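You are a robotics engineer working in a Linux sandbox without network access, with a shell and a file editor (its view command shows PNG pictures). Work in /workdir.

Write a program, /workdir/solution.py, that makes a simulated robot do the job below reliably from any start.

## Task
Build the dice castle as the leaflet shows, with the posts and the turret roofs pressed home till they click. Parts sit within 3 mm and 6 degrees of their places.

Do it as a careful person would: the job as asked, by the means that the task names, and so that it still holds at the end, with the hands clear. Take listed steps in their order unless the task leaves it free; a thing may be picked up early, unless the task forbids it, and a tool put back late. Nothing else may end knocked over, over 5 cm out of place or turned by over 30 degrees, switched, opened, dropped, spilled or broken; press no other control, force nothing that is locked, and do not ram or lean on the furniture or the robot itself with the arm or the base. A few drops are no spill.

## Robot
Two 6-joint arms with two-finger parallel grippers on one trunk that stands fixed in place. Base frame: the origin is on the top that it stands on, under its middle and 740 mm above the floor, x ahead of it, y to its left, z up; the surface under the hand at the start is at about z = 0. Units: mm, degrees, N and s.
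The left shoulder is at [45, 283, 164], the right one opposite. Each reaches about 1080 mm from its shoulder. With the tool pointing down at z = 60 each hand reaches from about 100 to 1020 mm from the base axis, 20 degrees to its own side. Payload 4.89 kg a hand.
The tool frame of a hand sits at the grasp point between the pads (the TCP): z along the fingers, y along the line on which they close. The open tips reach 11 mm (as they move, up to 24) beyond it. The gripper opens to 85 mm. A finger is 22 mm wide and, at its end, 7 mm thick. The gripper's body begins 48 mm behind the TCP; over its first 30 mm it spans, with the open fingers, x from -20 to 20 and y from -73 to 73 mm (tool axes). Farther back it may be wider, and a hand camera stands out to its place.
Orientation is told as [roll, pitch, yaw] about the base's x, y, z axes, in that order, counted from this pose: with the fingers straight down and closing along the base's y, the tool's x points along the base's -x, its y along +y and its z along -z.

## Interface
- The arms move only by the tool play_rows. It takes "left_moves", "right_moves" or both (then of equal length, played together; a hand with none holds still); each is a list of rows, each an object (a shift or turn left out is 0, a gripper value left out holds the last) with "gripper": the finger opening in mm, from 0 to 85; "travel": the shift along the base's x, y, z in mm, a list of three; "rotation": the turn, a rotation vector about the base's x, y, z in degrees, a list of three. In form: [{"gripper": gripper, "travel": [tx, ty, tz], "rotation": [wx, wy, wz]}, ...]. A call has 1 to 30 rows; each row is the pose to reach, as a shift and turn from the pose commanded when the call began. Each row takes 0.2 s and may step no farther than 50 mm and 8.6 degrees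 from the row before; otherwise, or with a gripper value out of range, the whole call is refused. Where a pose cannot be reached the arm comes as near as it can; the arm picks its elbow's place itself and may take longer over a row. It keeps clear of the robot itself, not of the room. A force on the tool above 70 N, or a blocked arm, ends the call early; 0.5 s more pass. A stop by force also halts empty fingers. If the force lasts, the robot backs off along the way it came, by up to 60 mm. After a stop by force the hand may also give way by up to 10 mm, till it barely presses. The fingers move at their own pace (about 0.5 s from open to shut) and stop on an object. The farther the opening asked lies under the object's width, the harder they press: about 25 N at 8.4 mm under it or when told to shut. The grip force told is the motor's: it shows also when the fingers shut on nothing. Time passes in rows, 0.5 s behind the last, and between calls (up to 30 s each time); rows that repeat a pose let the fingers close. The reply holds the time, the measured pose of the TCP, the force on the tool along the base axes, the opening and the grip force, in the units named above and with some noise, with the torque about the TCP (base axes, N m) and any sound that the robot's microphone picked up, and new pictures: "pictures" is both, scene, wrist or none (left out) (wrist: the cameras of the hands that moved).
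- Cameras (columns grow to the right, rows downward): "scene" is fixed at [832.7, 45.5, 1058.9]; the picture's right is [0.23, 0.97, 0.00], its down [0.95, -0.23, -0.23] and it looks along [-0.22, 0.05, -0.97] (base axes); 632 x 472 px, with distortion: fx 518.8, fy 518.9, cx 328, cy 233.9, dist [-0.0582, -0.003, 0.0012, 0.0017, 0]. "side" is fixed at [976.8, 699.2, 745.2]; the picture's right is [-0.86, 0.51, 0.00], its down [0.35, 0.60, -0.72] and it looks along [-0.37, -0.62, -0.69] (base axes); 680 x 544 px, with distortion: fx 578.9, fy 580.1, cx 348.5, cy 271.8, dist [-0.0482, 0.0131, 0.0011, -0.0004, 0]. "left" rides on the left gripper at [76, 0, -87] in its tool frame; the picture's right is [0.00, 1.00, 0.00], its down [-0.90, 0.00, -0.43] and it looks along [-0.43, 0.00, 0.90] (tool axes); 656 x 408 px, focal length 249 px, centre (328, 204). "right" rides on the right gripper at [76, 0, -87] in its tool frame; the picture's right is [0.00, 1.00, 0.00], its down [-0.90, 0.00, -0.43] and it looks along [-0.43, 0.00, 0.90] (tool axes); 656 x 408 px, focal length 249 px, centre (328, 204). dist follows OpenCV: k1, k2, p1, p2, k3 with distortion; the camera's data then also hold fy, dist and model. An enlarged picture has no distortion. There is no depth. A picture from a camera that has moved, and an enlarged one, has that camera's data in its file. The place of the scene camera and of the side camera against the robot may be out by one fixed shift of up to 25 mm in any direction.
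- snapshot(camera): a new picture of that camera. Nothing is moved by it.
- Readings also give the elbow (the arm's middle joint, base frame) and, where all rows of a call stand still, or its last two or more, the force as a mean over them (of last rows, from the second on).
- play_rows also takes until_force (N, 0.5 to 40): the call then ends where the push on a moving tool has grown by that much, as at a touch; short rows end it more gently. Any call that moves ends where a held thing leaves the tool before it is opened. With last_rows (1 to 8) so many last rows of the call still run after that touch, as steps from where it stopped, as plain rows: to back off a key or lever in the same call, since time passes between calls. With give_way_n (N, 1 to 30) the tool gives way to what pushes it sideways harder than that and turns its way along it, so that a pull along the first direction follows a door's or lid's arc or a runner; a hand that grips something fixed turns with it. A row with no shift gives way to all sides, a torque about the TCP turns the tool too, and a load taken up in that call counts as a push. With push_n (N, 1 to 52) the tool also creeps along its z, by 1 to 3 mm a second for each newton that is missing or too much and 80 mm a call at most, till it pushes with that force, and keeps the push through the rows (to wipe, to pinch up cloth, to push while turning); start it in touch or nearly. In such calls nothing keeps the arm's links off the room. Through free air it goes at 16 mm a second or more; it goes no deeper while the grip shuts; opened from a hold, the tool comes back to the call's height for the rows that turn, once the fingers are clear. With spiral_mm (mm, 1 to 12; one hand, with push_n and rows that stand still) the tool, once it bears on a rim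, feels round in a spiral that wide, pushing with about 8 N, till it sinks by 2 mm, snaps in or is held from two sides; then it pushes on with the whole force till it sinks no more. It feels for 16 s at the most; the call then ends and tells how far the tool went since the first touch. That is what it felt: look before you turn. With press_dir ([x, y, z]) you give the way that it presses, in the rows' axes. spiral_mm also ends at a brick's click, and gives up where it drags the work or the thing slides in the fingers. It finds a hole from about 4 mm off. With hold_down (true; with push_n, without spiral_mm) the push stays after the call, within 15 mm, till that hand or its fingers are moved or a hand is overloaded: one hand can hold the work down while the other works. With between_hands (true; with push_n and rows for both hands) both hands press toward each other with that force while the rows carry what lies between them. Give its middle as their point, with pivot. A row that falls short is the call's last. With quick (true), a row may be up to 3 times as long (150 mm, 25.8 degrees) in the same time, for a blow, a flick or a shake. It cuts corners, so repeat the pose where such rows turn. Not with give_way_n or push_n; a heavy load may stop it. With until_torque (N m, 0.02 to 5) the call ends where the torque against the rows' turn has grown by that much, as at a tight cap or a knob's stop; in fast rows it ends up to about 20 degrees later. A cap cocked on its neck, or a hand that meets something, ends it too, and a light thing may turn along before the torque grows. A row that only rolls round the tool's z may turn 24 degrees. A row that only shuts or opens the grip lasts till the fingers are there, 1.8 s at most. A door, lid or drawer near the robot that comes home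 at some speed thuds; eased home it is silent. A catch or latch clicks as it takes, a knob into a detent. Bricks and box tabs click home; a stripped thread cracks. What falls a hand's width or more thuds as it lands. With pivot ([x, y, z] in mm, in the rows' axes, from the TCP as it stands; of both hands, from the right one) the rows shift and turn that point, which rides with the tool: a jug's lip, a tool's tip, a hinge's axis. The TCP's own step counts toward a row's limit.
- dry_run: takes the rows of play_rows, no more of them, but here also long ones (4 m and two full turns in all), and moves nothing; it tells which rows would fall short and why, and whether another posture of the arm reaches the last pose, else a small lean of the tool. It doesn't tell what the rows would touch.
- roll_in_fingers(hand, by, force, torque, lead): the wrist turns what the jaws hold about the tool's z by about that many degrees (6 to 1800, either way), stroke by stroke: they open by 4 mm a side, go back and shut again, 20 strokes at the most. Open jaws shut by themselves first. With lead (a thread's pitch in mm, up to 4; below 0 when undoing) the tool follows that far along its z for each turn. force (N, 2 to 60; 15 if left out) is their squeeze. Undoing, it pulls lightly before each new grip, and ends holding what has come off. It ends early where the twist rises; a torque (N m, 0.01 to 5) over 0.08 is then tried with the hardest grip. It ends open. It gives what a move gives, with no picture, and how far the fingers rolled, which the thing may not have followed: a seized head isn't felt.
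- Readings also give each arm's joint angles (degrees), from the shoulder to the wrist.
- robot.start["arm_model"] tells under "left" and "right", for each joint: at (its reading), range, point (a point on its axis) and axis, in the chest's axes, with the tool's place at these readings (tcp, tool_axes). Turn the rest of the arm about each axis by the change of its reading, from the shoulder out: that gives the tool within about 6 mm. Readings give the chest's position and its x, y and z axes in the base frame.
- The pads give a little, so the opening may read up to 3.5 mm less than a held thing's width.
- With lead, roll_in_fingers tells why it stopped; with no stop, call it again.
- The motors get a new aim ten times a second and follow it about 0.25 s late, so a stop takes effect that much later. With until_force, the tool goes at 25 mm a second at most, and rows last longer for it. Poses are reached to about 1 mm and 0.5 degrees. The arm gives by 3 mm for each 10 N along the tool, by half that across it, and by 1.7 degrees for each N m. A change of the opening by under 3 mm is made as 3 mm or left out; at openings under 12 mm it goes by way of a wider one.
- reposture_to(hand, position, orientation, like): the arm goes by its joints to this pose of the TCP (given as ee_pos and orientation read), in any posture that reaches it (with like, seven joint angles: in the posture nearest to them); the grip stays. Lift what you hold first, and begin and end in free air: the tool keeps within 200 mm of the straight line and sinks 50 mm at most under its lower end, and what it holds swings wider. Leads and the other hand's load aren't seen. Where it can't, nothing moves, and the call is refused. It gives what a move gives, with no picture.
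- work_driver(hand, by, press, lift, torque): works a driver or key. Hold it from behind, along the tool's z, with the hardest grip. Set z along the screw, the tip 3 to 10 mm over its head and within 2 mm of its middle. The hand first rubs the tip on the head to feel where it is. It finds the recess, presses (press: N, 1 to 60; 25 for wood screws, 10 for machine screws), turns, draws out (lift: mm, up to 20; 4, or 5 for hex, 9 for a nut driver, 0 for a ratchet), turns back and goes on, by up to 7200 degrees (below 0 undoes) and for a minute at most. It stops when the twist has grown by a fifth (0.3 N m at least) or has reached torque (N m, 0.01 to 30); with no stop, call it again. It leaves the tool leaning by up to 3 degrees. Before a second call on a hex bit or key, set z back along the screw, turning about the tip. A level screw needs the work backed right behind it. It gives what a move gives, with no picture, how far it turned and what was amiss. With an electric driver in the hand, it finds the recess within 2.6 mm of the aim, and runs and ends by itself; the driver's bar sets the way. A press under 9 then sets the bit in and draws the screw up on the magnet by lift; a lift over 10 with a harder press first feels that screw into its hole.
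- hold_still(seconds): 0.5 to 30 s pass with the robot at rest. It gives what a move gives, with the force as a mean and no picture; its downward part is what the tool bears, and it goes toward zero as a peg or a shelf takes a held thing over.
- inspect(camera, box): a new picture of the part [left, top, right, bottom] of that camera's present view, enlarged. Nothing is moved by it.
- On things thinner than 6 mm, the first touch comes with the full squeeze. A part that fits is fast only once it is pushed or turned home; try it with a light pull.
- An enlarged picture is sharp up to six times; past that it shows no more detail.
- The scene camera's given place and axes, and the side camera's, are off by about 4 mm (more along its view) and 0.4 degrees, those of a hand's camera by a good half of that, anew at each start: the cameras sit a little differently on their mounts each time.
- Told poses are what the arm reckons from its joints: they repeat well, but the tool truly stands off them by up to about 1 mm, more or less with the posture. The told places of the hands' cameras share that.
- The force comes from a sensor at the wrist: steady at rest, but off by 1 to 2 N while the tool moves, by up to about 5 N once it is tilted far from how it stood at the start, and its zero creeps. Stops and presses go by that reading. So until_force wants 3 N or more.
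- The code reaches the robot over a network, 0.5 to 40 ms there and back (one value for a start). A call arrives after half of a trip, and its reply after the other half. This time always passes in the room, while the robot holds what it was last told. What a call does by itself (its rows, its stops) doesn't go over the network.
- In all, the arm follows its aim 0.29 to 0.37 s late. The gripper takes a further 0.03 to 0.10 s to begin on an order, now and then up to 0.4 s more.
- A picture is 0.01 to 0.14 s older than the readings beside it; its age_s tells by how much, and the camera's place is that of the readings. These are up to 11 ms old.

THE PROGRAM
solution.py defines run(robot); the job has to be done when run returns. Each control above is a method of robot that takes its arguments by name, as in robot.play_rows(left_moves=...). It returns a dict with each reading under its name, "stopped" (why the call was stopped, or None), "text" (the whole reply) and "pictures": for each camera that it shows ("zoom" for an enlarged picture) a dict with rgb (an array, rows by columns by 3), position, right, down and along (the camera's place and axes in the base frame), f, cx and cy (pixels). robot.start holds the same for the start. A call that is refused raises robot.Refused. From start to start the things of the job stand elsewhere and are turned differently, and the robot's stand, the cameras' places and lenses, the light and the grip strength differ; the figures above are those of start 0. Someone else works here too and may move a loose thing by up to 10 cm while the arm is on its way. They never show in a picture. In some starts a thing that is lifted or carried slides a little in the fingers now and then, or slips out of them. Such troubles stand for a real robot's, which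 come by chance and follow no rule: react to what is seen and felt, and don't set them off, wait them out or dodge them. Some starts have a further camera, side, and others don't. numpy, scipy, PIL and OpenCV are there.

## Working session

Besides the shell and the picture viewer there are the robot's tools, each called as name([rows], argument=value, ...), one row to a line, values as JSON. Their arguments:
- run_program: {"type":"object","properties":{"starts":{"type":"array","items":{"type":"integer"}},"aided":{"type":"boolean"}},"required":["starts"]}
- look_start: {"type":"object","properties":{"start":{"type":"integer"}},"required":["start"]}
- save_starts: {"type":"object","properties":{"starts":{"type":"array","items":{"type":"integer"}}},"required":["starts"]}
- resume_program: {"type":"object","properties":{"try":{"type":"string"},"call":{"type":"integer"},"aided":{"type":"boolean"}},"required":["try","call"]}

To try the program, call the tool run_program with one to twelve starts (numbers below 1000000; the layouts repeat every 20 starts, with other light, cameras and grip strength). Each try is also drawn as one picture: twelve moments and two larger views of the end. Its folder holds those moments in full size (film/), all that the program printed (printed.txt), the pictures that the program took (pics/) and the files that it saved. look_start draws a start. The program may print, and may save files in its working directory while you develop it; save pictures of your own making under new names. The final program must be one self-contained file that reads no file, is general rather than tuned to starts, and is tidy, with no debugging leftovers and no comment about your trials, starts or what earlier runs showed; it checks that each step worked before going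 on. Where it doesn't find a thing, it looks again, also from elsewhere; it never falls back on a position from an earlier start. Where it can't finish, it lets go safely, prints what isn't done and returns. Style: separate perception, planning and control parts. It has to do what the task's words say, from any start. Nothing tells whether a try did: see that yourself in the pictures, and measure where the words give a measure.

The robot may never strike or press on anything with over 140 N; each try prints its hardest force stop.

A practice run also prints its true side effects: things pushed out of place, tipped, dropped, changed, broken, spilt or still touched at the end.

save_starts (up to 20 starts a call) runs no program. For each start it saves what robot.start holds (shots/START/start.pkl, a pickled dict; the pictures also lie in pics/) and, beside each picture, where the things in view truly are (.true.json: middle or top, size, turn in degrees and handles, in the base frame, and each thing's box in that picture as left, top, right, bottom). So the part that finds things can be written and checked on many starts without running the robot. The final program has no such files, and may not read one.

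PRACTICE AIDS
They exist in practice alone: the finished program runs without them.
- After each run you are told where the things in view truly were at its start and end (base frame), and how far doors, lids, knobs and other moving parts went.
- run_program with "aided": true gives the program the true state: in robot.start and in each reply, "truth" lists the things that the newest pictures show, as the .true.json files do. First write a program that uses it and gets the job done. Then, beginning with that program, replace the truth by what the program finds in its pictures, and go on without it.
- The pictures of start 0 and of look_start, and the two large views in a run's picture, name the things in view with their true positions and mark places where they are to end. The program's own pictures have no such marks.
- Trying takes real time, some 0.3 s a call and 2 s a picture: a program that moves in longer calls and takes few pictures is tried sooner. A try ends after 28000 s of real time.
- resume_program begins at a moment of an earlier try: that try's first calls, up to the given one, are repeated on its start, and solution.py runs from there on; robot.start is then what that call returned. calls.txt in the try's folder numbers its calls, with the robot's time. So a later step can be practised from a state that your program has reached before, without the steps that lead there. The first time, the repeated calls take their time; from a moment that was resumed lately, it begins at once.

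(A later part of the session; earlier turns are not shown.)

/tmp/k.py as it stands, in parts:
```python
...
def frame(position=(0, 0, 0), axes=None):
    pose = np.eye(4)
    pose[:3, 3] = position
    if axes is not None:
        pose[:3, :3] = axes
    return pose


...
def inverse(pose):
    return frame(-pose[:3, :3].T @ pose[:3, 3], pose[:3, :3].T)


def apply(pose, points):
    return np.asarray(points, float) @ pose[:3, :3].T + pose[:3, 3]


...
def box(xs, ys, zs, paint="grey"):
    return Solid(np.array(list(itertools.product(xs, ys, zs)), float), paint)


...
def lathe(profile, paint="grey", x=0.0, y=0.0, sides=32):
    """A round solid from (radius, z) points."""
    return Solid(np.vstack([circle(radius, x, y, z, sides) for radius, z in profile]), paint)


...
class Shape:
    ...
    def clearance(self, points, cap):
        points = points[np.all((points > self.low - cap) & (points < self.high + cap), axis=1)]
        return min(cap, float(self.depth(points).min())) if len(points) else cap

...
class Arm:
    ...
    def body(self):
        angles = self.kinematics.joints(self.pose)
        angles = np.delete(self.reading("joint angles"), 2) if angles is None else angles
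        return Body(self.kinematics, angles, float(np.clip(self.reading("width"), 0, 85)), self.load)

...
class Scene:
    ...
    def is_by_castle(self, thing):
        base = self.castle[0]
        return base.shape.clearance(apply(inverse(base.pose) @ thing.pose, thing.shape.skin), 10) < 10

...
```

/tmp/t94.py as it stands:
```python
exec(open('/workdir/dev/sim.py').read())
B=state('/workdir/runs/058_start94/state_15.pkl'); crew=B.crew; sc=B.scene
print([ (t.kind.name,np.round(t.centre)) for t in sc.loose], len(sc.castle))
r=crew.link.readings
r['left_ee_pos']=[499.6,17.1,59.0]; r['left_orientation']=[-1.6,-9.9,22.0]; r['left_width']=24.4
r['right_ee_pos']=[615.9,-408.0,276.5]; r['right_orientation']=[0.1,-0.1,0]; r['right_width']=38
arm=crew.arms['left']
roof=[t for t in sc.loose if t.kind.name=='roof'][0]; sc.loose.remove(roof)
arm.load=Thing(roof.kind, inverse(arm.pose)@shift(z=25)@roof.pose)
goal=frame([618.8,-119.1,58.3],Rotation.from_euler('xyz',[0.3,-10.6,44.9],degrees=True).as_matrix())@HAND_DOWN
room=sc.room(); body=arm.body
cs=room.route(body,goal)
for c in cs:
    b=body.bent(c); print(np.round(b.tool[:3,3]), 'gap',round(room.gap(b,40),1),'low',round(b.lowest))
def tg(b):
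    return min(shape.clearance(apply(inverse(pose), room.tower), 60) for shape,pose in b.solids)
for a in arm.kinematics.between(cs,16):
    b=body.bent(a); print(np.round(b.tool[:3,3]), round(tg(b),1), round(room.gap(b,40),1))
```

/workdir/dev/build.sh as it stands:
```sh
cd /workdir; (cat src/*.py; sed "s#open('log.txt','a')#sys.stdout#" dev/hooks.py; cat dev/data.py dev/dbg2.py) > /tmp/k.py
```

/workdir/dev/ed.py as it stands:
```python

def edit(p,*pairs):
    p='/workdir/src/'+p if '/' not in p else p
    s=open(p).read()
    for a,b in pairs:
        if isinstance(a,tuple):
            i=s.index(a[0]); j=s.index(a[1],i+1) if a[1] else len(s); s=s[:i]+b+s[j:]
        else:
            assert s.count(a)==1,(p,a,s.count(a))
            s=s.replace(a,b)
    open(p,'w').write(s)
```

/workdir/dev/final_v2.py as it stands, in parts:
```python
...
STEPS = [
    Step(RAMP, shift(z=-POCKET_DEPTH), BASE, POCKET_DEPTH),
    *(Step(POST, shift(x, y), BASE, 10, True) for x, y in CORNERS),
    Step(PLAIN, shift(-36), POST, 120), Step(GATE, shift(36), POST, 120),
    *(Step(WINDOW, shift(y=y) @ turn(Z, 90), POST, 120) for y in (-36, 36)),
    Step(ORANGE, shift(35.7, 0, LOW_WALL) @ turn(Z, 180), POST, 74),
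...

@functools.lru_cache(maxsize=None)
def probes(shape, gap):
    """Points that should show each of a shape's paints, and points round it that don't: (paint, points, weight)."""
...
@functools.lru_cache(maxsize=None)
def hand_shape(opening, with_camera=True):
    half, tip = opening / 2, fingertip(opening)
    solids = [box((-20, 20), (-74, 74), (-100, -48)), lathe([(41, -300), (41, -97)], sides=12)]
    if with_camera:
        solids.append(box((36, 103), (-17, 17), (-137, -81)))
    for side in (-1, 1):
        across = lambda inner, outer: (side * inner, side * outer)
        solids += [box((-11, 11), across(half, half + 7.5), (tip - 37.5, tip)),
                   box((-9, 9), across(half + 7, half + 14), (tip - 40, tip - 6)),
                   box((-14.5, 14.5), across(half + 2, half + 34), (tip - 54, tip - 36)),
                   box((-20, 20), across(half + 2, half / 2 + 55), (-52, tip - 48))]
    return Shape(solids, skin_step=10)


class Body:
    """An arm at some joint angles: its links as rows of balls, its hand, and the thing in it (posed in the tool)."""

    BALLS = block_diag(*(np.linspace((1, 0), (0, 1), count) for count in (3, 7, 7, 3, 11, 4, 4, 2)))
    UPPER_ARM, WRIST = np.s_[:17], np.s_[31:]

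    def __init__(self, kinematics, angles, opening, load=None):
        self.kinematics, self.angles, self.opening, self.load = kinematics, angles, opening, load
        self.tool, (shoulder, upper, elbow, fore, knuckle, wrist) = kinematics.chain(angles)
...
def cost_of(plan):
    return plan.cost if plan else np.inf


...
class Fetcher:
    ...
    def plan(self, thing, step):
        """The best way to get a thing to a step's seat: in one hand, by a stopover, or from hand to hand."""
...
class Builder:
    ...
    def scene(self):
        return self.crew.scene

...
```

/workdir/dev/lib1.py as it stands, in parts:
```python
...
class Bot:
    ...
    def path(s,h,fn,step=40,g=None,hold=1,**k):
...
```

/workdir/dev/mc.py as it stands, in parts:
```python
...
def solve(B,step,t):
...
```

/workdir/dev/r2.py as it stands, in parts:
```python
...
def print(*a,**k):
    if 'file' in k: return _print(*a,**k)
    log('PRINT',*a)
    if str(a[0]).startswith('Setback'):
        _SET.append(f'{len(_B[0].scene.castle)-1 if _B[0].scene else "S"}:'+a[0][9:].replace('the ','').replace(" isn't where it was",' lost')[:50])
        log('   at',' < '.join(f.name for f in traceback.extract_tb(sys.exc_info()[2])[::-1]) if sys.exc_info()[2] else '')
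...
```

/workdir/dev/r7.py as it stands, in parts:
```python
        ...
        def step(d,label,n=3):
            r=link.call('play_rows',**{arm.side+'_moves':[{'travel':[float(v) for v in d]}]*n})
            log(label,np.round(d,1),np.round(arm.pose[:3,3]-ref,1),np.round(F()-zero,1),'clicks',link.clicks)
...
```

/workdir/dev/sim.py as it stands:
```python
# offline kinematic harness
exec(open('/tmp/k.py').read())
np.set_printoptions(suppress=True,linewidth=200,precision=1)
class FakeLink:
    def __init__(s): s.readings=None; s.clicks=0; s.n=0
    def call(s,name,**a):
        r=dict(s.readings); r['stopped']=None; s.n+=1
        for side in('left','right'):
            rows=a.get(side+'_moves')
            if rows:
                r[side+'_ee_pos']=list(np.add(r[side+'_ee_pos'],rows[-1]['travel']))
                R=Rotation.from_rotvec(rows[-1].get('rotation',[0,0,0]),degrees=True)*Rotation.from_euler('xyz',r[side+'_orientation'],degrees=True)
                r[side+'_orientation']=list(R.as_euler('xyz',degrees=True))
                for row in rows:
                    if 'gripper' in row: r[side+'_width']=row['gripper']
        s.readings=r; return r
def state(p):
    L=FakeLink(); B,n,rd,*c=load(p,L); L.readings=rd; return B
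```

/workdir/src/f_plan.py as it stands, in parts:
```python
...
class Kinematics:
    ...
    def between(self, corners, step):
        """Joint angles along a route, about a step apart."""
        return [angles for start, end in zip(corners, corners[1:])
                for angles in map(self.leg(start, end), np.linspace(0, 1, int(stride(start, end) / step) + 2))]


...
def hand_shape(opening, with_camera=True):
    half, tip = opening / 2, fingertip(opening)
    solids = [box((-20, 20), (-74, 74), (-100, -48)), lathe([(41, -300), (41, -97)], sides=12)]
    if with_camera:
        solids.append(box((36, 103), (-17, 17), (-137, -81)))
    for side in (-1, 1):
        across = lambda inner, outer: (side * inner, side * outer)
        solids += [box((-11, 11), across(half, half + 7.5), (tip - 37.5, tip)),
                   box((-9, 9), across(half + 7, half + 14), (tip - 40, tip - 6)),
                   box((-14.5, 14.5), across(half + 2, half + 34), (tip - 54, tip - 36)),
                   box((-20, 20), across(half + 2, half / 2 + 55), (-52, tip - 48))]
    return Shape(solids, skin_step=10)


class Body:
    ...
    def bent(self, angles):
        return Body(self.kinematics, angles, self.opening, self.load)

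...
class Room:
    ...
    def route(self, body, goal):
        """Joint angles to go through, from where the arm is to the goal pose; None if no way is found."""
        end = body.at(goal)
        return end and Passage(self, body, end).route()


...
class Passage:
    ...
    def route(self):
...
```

View /tmp/m.png

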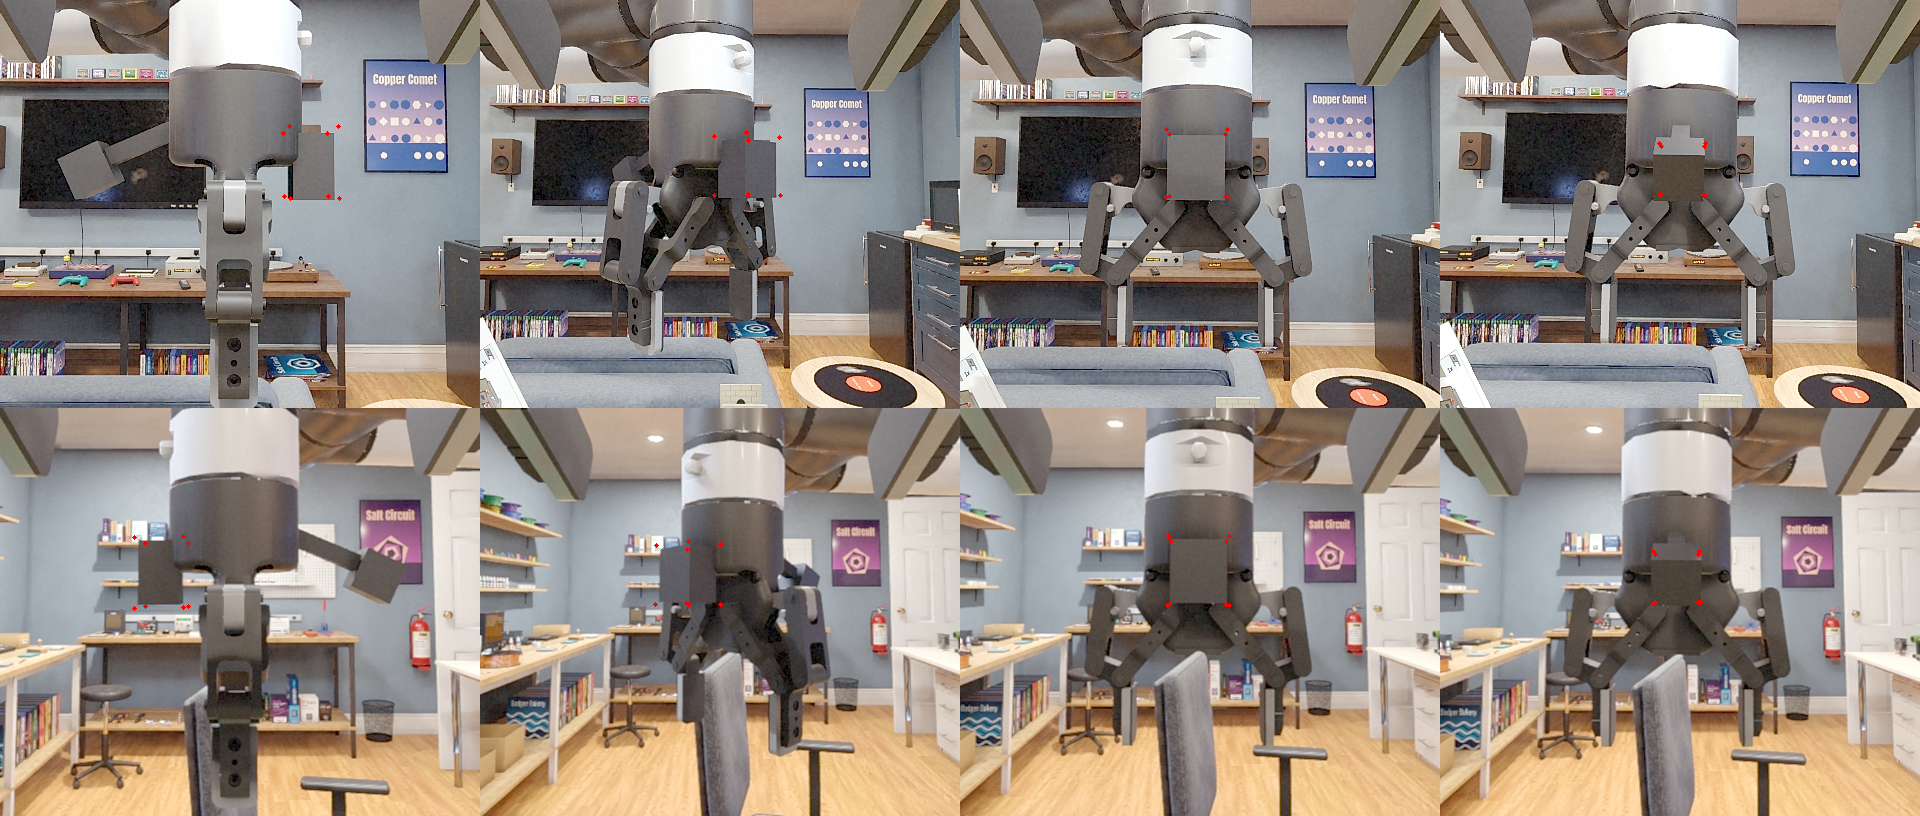

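```bash
cd /workdir; cat runs/057_start94/printed.txt | uniq -c | cut -c1-200; cat > /tmp/e.py <<'E'
exec(open('/workdir/dev/ed.py').read())
edit('f_plan.py',("""    solids = [box((-20, 20), (-74, 74), (-100, -48)), lathe([(41, -300), (41, -97)], sides=12)]
""","""    solids = [box((-20, 20), (-74, 74), (-100, -48)), lathe([(41, -300), (41, -97)], sides=12),
              box((-54, -20), (-17, 17), (-185, -82))]      # the body, the wrist, and the fittings on its back
"""))
E
python3 /tmp/e.py; sh dev/build.sh; cat > /tmp/t94d.py <<'E'
exec(open('/tmp/t94.py').read().split("cs=room.route")[0])
def tg(b):
    return min(shape.clearance(apply(inverse(pose), room.tower), 60) for shape,pose in b.solids)
g=frame([473,-280,405])
print('start',tg(body))
cs=room.route(body,goal)
print(cs and [np.round(body.bent(c).tool[:3,3]).tolist() for c in cs], cs and min(tg(body.bent(a)) for a in arm.kinematics.between(cs,8)))
E
python3 /tmp/t94d.py; sed -n 1,60p dev/mc.py
```

```text
      1 Setback: the base isn't where it was
      1 Setback: the castle has shifted
      3 Setback: the base isn't where it was
      1 Setback: the roof isn't where it was
      4 Setback: the base isn't where it was
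      1 Setback: the roof has slid too far in the fingers
      2 Setback: the roof isn't seen in the fingers
      1 Setback: the roof has slid too far in the fingers
      1 Setback: the roof isn't where it was
      1 Setback: the left arm was stopped: stopped in row 1 (left hand): the force on the tool passed its limit at 70 N (the readings are from after the stop); the commanded pose is now the measured o
      2 Setback: the castle has shifted
      1 Not done: 4 of the posts and roofs did not click.
[('banner', array([730., 184.,  44.])), ('banner', array([731., 285.,  44.])), ('roof', array([ 680., -122.,   14.]))] 16
start 0.3541139284421888
[[500.0, 17.0, 59.0], [500.0, 17.0, 233.0], [619.0, -119.0, 238.0], [619.0, -119.0, 58.0]] 0.35411392844224565
# usage: mc.py first last step,step,...   Monte-Carlo of planning for dropped parts
exec(open('/workdir/dev/sim.py').read())
RUNS=['052_start3','052_start19','038_start75','038_start80','041_start85']
def sample_case(seed,steps):
    dice=np.random.default_rng(seed)
    while True:
        n=int(dice.choice(steps)); run_=RUNS[dice.integers(len(RUNS))]
        p=f'/workdir/runs/{run_}/state_{n}.pkl'
        if os.path.exists(p) and any(t.kind is STEPS[n].kind for t in state(p).scene.loose): break
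    B=state(p); sc=B.scene; step=STEPS[n]; sc.__dict__.setdefault('origins',[])
    parts=[t for t in sc.loose if t.kind is step.kind]; old=parts[dice.integers(len(parts))]; sc.loose.remove(old)
    for t in sc.loose: t.examined=True
    room=sc.room(); kind=step.kind
    rests=[r for r,s in kind.rests if s is kind.shape]
    while True:
        spot=old.centre+dice.uniform()*(sc.seat(step)[:3,3]-old.centre)+dice.normal(size=3)*38
        spot[2]=sc.mat.height(spot,0)
        pose=set_on(spot,kind.shape,turn(Z,dice.uniform(0,360))@rests[dice.integers(len(rests))])
        t=Thing(kind,pose); sk=apply(pose,kind.shape.skin)
        if sc.mat.margin(spot)>5 and all(o.shape.clearance(apply(inverse(o.pose),sk),2)>0.5 for o in sc.things()) and kind.shape.clearance(apply(inverse(pose),room.points),2)>0.5: break
    t.examined=True; sc.loose=[o for o in sc.loose if o.kind is not kind or o.holder or True]+[t]
    return B,step,t,f'{run_}/{n}'
def draw(sc,t,size=400,k=1.2):
    im=np.full((size,size,3),255,np.uint8); c=t.centre
    px=lambda p:np.int32(np.column_stack([(p[:,1]-c[1])*k+size/2,(p[:,0]-c[0])*k+size/2]))
    for o in sc.things()+[sc.leaflet]:
        for s in o.shape.solids:
            v=apply(o.pose,s.vertices); h=int(np.clip(230-v[:,2].max()*1.5,0,230))
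            cv2.polylines(im,[cv2.convexHull(px(v))],True,(0,0,255) if o is t else (h,h,h),1)
    cv2.polylines(im,[px(np.array([sc.mat.spot(*q) for q in((1,1),(1,-1),(-1,-1),(-1,1))]))],True,(0,160,0),1)
    return im
def solve(B,step,t):
    F=B.fetcher; out=[]
    def push(thing,plan):
        thing.pose=shift(*plan.slide)@thing.pose; out.append(f'push {thing.kind.name}{plan.slide[:2].round()}{plan.cost:.0f}/{angle_between(plan.start[:3,2],-Z):.0f}deg')
    F.push=push
    for i in range(5):
        p=F.plan(t,step) or F.plan_push(t)
        if not isinstance(p,Plan):
            try: push(*((t,p) if p else F.choose_neighbour(t)))
            except Setback: out.append('STUCK'); return False,out
        elif p.stopover is not None: t.pose=p.stopover; out.append(f'stop{p.cost:.0f}')
        else: out.append(f"{'hand' if p.give else 'carry'}{p.cost:.0f}"); return True,out
    return False,out
if __name__=='__main__':
    steps=eval('['+sys.argv[2]+']')
    for seed in eval(sys.argv[1]):
        B,step,t,name=sample_case(seed,steps); rel=apply(inverse(B.scene.castle[0].pose),t.centre); t0=time.time()
        ok,out=solve(B,step,t)
        print(seed,'OK  ' if ok else 'FAIL',name,step.kind.name,rel[:2].round(),' '.join(out),f'{time.time()-t0:.0f}s',flush=True)
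```

```bash
cd /workdir; ls -d runs/*/state_17.pkl | tr '\n' ' '; cat > /tmp/cmp.py <<'E'
exec(open('/workdir/dev/sim.py').read())
import glob
new=hand_shape
src=open('/workdir/dev/final_v2.py').read()
i=src.index('@functools.lru_cache(maxsize=None)\ndef hand_shape'); exec(src[i:src.index('class Body')].replace('def hand_shape','def old_shape'))
for run_ in sys.argv[1:]:
    out=[]
    for n in range(18):
        p=f'/workdir/runs/{run_}/state_{n}.pkl'
        if not os.path.exists(p): continue
        c=[]
        for hs in (old_shape,new):
            hand_shape=hs
            B=state(p); step=STEPS[n]; B.scene.__dict__.setdefault('origins',[])
            parts=[t for t in B.scene.loose if t.kind is step.kind]
            c.append(min([cost_of(B.fetcher.plan(t,step)) for t in parts[:1]] or [0]))
        if abs(c[0]-c[1])>0.3: out.append(f'{n}:{c[0]:.1f}->{c[1]:.1f}')
    print(run_,out,flush=True)
E
(timeout 280 python3 /tmp/cmp.py 052_start3 038_start80 & timeout 280 python3 /tmp/cmp.py 052_start19 041_start85; wait)
```

```text
runs/012_start5/state_17.pkl runs/012_start8/state_17.pkl runs/022_start22/state_17.pkl runs/022_start23/state_17.pkl runs/022_start26/state_17.pkl runs/022_start27/state_17.pkl runs/023_start49/state_17.pkl runs/023_start59/state_17.pkl runs/024_start30/state_17.pkl runs/024_start44/state_17.pkl runs/024_start51/state_17.pkl runs/024_start53/state_17.pkl runs/025_start37/state_17.pkl runs/031_start54/state_17.pkl runs/031_start55/state_17.pkl runs/031_start56/state_17.pkl runs/031_start57/state_17.pkl runs/031_start60/state_17.pkl runs/031_start72/state_17.pkl runs/034_start54/state_17.pkl runs/035_start62/state_17.pkl runs/035_start64/state_17.pkl runs/035_start65/state_17.pkl runs/035_start66/state_17.pkl runs/035_start67/state_17.pkl runs/036_start68/state_17.pkl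 runs/036_start69/state_17.pkl runs/036_start70/state_17.pkl runs/036_start71/state_17.pkl runs/036_start73/state_17.pkl runs/036_start74/state_17.pkl runs/038_start75/state_17.pkl runs/038_start80/state_17.pkl runs/039_start84/state_17.pkl runs/039_start86/state_17.pkl runs/042_start83/state_17.pkl runs/042_start87/state_17.pkl runs/052_start19/state_17.pkl runs/052_start3/state_17.pkl 052_start3 []
038_start80 ['13:7.3->6.4']
052_start19 []
041_start85 []
```

```bash
cd /workdir; cat src/*.py > solution.py; cp solution.py dev/final_v3.py; python3 -m py_compile solution.py; rm -rf __pycache__; awk 'length>120' solution.py | wc -l; (timeout 250 python3 /tmp/cmp.py 036_start68 036_start69 036_start70 036_start71 & timeout 250 python3 /tmp/cmp.py 036_start73 036_start74 035_start62 042_start87; wait)
```

```text
0
036_start68 []
036_start73 []
036_start74 ['15:6.5->inf']
036_start69 []
```

```bash
cd /workdir; cat > /tmp/c2.py <<'E'
exec(open('/workdir/dev/mc.py').read().split("if __name__")[0])
for run_ in sys.argv[1:]:
  for n in (12,13,14,15):
    B=state(f'/workdir/runs/{run_}/state_{n}.pkl'); step=STEPS[n]; B.scene.__dict__.setdefault('origins',[])
    parts=[t for t in B.scene.loose if t.kind is step.kind]
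    for t in B.scene.loose: t.examined=True
    t=min(parts,key=lambda t:np.linalg.norm(t.centre-B.scene.castle[0].centre))
    rel=apply(inverse(B.scene.castle[0].pose),t.centre); t0=time.time()
    if np.hypot(*rel[:2])<130: print(run_,n,rel.round(),B.scene.is_by_castle(t),solve(B,step,t),round(time.time()-t0),flush=True)
E
(timeout 200 python3 /tmp/c2.py 036_start74 & timeout 200 python3 /tmp/c2.py 036_start70; wait)
```

```text
036_start70 12 [-87. -50.  -6.] False (True, ['stop11', 'carry4']) 32
036_start70 13 [-87. -50.  -6.] False (True, ['stop11', 'carry4']) 37
036_start70 14 [-87. -50.  -6.] False (True, ['stop11', 'carry4']) 38
036_start74 12 [-85. -19.  -6.] False (True, ['push roof[ -0. -55.]9/22deg', 'carry6']) 182
```

run_program(starts=[114,110,100,96])

```text
start 114: the program ran to its end; ended at 1490 s after 632 calls; force stops 0; side effects: none; picture: runs/066_start114/film.png
truly, at the start (base frame, mm): dice ramp middle [716.0, -195.0, 26.0], turned -92.0 degrees; battlement ring middle [403.0, -199.0, 16.0], turned -72.0 degrees; gate wall middle [501.0, 175.0, 56.0], turned 90.0 degrees; plain wall middle [501.0, 275.0, 56.0], turned 90.0 degrees; window wall middle [530.0, 359.0, 62.0], turned -180.0 degrees; window wall middle [530.0, 419.0, 62.0], turned -180.0 degrees; orange baffle middle [612.0, 354.0, 27.0], turned 6.0 degrees; yellow baffle middle [631.0, 285.0, 58.0], turned 90.0 degrees; banner middle [730.0, 185.0, 44.0], turned 90.0 degrees; banner middle [730.0, 285.0, 44.0], turned 90.0 degrees; corner post middle [500.0, -95.0, 71.0], turned 90.0 degrees; corner post middle [500.0, -160.0, 71.0], turned 90.0 degrees; corner post middle [500.0, -225.0, 71.0], turned 90.0 degrees; corner post middle [500.0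, -290.0, 71.0], turned 90.0 degrees; turret roof middle [498.0, 16.0, 14.0], turned 177.0 degrees; turret roof middle [535.0, -244.0, 14.0], turned -74.0 degrees
truly, at the end (base frame, mm): dice ramp middle [583.0, 35.0, 29.0], turned 90.0 degrees; battlement ring middle [584.0, 35.0, 145.0], turned 0.0 degrees; gate wall middle [619.0, 35.0, 70.0], turned 90.0 degrees; plain wall middle [548.0, 35.0, 70.0], turned 90.0 degrees; window wall middle [584.0, -1.0, 76.0], turned 180.0 degrees; window wall middle [584.0, 71.0, 76.0], turned 179.0 degrees; orange baffle middle [603.0, 35.0, 98.0], turned 90.0 degrees; yellow baffle middle [564.0, 35.0, 109.0], turned 90.0 degrees; banner middle [716.0, 82.0, 58.0], turned 89.0 degrees; banner middle [716.0, -12.0, 58.0], turned 89.0 degrees; corner post middle [548.0, 71.0, 75.0], turned 90.0 degrees; corner post middle [620.0, -1.0, 75.0], turned 90.0 degrees; corner post middle [620.0, 71.0, 75.0], turned 89.0 degrees; corner post middle [548.0, -1.0, 75.0], turned 90.0 degrees; turret roof middle [620.0, 71.0, 167.0], turned -11.0 degrees; turret roof middle [548.0, 71.0, 167.0], turned 125.0 degrees
Setback: the castle has shifted
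The castle is built.

start 110: the program ran to its end; ended at 1203 s after 538 calls; force stops 0; side effects: none; picture: runs/066_start110/film.png
truly, at the start (base frame, mm): dice ramp middle [615.0, -165.0, 26.0], turned 90.0 degrees; battlement ring middle [618.0, -2.0, 19.0], turned -113.0 degrees; gate wall middle [501.0, 275.0, 56.0], turned 90.0 degrees; plain wall middle [501.0, 375.0, 56.0], turned 90.0 degrees; window wall middle [530.0, 459.0, 62.0], turned -180.0 degrees; window wall middle [530.0, 519.0, 62.0], turned -180.0 degrees; orange baffle middle [634.0, 275.0, 46.0], turned 90.0 degrees; yellow baffle middle [631.0, 385.0, 58.0], turned 90.0 degrees; banner middle [730.0, 285.0, 44.0], turned 90.0 degrees; banner middle [730.0, 385.0, 44.0], turned 90.0 degrees; corner post middle [500.0, 5.0, 71.0], turned 90.0 degrees; corner post middle [500.0, -60.0, 71.0], turned 90.0 degrees; corner post middle [500.0, -125.0, 71.0], turned 90.0 degrees; corner post middle [500.0, -190.0, 71.0], turned 90.0 degrees; turret roof middle [662.0, -164.0, 14.0], turned -166.0 degrees; turret roof middle [496.0, 85.0, 14.0], turned 42.0 degrees
truly, at the end (base frame, mm): dice ramp middle [583.0, 136.0, 29.0], turned 90.0 degrees; battlement ring middle [583.0, 136.0, 145.0], turned 180.0 degrees; gate wall middle [619.0, 135.0, 70.0], turned 90.0 degrees; plain wall middle [547.0, 135.0, 70.0], turned 90.0 degrees; window wall middle [583.0, 99.0, 76.0], turned 180.0 degrees; window wall middle [583.0, 171.0, 76.0], turned 180.0 degrees; orange baffle middle [602.0, 135.0, 98.0], turned 90.0 degrees; yellow baffle middle [564.0, 136.0, 109.0], turned 90.0 degrees; banner middle [715.0, 182.0, 58.0], turned 90.0 degrees; banner middle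 [715.0, 88.0, 58.0], turned 90.0 degrees; corner post middle [619.0, 99.0, 75.0], turned 90.0 degrees; corner post middle [619.0, 171.0, 75.0], turned 89.0 degrees; corner post middle [547.0, 171.0, 75.0], turned 91.0 degrees; corner post middle [547.0, 99.0, 75.0], turned 89.0 degrees; turret roof middle [547.0, 100.0, 167.0], turned -153.0 degrees; turret roof middle [619.0, 172.0, 167.0], turned -145.0 degrees
The castle is built.

start 100: the program ran to its end; ended at 1434 s after 637 calls; force stops 0; side effects: none; picture: runs/066_start100/film.png
truly, at the start (base frame, mm): dice ramp middle [434.0, -144.0, 23.0], turned 9.0 degrees; battlement ring middle [401.0, -250.0, 16.0], turned 13.0 degrees; gate wall middle [501.0, 175.0, 56.0], turned 90.0 degrees; plain wall middle [501.0, 275.0, 56.0], turned 90.0 degrees; window wall middle [530.0, 359.0, 62.0], turned -180.0 degrees; window wall middle [530.0, 419.0, 62.0], turned -180.0 degrees; orange baffle middle [652.0, 442.0, 24.0], turned 105.0 degrees; yellow baffle middle [631.0, 285.0, 58.0], turned 90.0 degrees; banner middle [730.0, 185.0, 44.0], turned 90.0 degrees; banner middle [730.0, 285.0, 44.0], turned 90.0 degrees; corner post middle [500.0, -95.0, 71.0], turned 90.0 degrees; corner post middle [500.0, -160.0, 71.0], turned 90.0 degrees; corner post middle [500.0, -225.0, 71.0], turned 90.0 degrees; corner post middle [500.0, -290.0, 71.0], turned 90.0 degrees; turret roof middle [500.0, 29.0, 14.0], turned 161.0 degrees; turret roof middle [735.0, -108.0, 14.0], turned 115.0 degrees
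truly, at the end (base frame, mm): dice ramp middle [583.0, 36.0, 29.0], turned 90.0 degrees; battlement ring middle [584.0, 36.0, 145.0], turned 0.0 degrees; gate wall middle [619.0, 36.0, 70.0], turned 90.0 degrees; plain wall middle [548.0, 35.0, 70.0], turned 90.0 degrees; window wall middle [584.0, 72.0, 76.0], turned -179.0 degrees; window wall middle [583.0, 0.0, 76.0], turned -180.0 degrees; orange baffle middle [603.0, 35.0, 98.0], turned 90.0 degrees; yellow baffle middle [564.0, 36.0, 109.0], turned 90.0 degrees; banner middle [716.0, 82.0, 58.0], turned 90.0 degrees; banner middle [715.0, -11.0, 58.0], turned 90.0 degrees; corner post middle [619.0, -1.0, 75.0], turned 88.0 degrees; corner post middle [547.0, 71.0, 75.0], turned 90.0 degrees; corner post middle [619.0, 72.0, 75.0], turned 90.0 degrees; corner post middle [547.0, -1.0, 75.0], turned 90.0 degrees; turret roof middle [620.0, 72.0, 167.0], turned -177.0 degrees; turret roof middle [620.0, 0.0, 167.0], turned -32.0 degrees
The castle is built.

start 96: the program ran to its end; ended at 1083 s after 503 calls; force stops 0; side effects: none; picture: runs/066_start96/film.png
truly, at the start (base frame, mm): dice ramp middle [460.0, -37.0, 26.0], turned 66.0 degrees; battlement ring middle [627.0, -180.0, 19.0], turned 71.0 degrees; gate wall middle [501.0, 175.0, 56.0], turned 90.0 degrees; plain wall middle [501.0, 275.0, 56.0], turned 90.0 degrees; window wall middle [530.0, 359.0, 62.0], turned -180.0 degrees; window wall middle [530.0, 419.0, 62.0], turned -180.0 degrees; orange baffle middle [634.0, 175.0, 46.0], turned 90.0 degrees; yellow baffle middle [631.0, 285.0, 58.0], turned 90.0 degrees; banner middle [730.0, 185.0, 44.0], turned 90.0 degrees; banner middle [730.0, 285.0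, 44.0], turned 90.0 degrees; corner post middle [500.0, -95.0, 71.0], turned 90.0 degrees; corner post middle [500.0, -160.0, 71.0], turned 90.0 degrees; corner post middle [500.0, -225.0, 71.0], turned 90.0 degrees; corner post middle [500.0, -290.0, 71.0], turned 90.0 degrees; turret roof middle [423.0, -136.0, 8.0], turned 15.0 degrees; turret roof middle [525.0, -58.0, 14.0], turned 167.0 degrees
truly, at the end (base frame, mm): dice ramp middle [583.0, 35.0, 29.0], turned 90.0 degrees; battlement ring middle [584.0, 35.0, 145.0], turned 90.0 degrees; gate wall middle [619.0, 35.0, 70.0], turned 90.0 degrees; plain wall middle [547.0, 35.0, 70.0], turned 90.0 degrees; window wall middle [583.0, -1.0, 76.0], turned -180.0 degrees; window wall middle [583.0, 72.0, 76.0], turned -180.0 degrees; orange baffle middle [603.0, 35.0, 98.0], turned 90.0 degrees; yellow baffle middle [564.0, 35.0, 109.0], turned 90.0 degrees; banner middle [715.0, 82.0, 58.0], turned 90.0 degrees; banner middle [715.0, -12.0, 58.0], turned 90.0 degrees; corner post middle [619.0, 71.0, 75.0], turned 90.0 degrees; corner post middle [619.0, -1.0, 75.0], turned 90.0 degrees; corner post middle [547.0, -1.0, 75.0], turned 89.0 degrees; corner post middle [547.0, 71.0, 75.0], turned 90.0 degrees; turret roof middle [620.0, 71.0, 167.0], turned -141.0 degrees; turret roof middle [620.0, -1.0, 167.0], turned -35.0 degrees
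The castle is built.
```

```bash
cd /workdir; ls runs/066_start114/film; python3 -c "
import cv2,numpy as np,glob
ims=[]
for s in (114,110,100,96):
    im=cv2.imread(f'runs/066_start{s}/film.png'); print(im.shape); ims.append(im)
"
```

```text
00_0s.png
01_39s.png
02_120s.png
03_174s.png
04_246s.png
05_342s.png
06_475s.png
07_680s.png
08_942s.png
09_1107s.png
10_1303s.png
11_1490s.png
(1000, 1280, 3)
(1000, 1280, 3)
(1000, 1280, 3)
(1000, 1280, 3)
```

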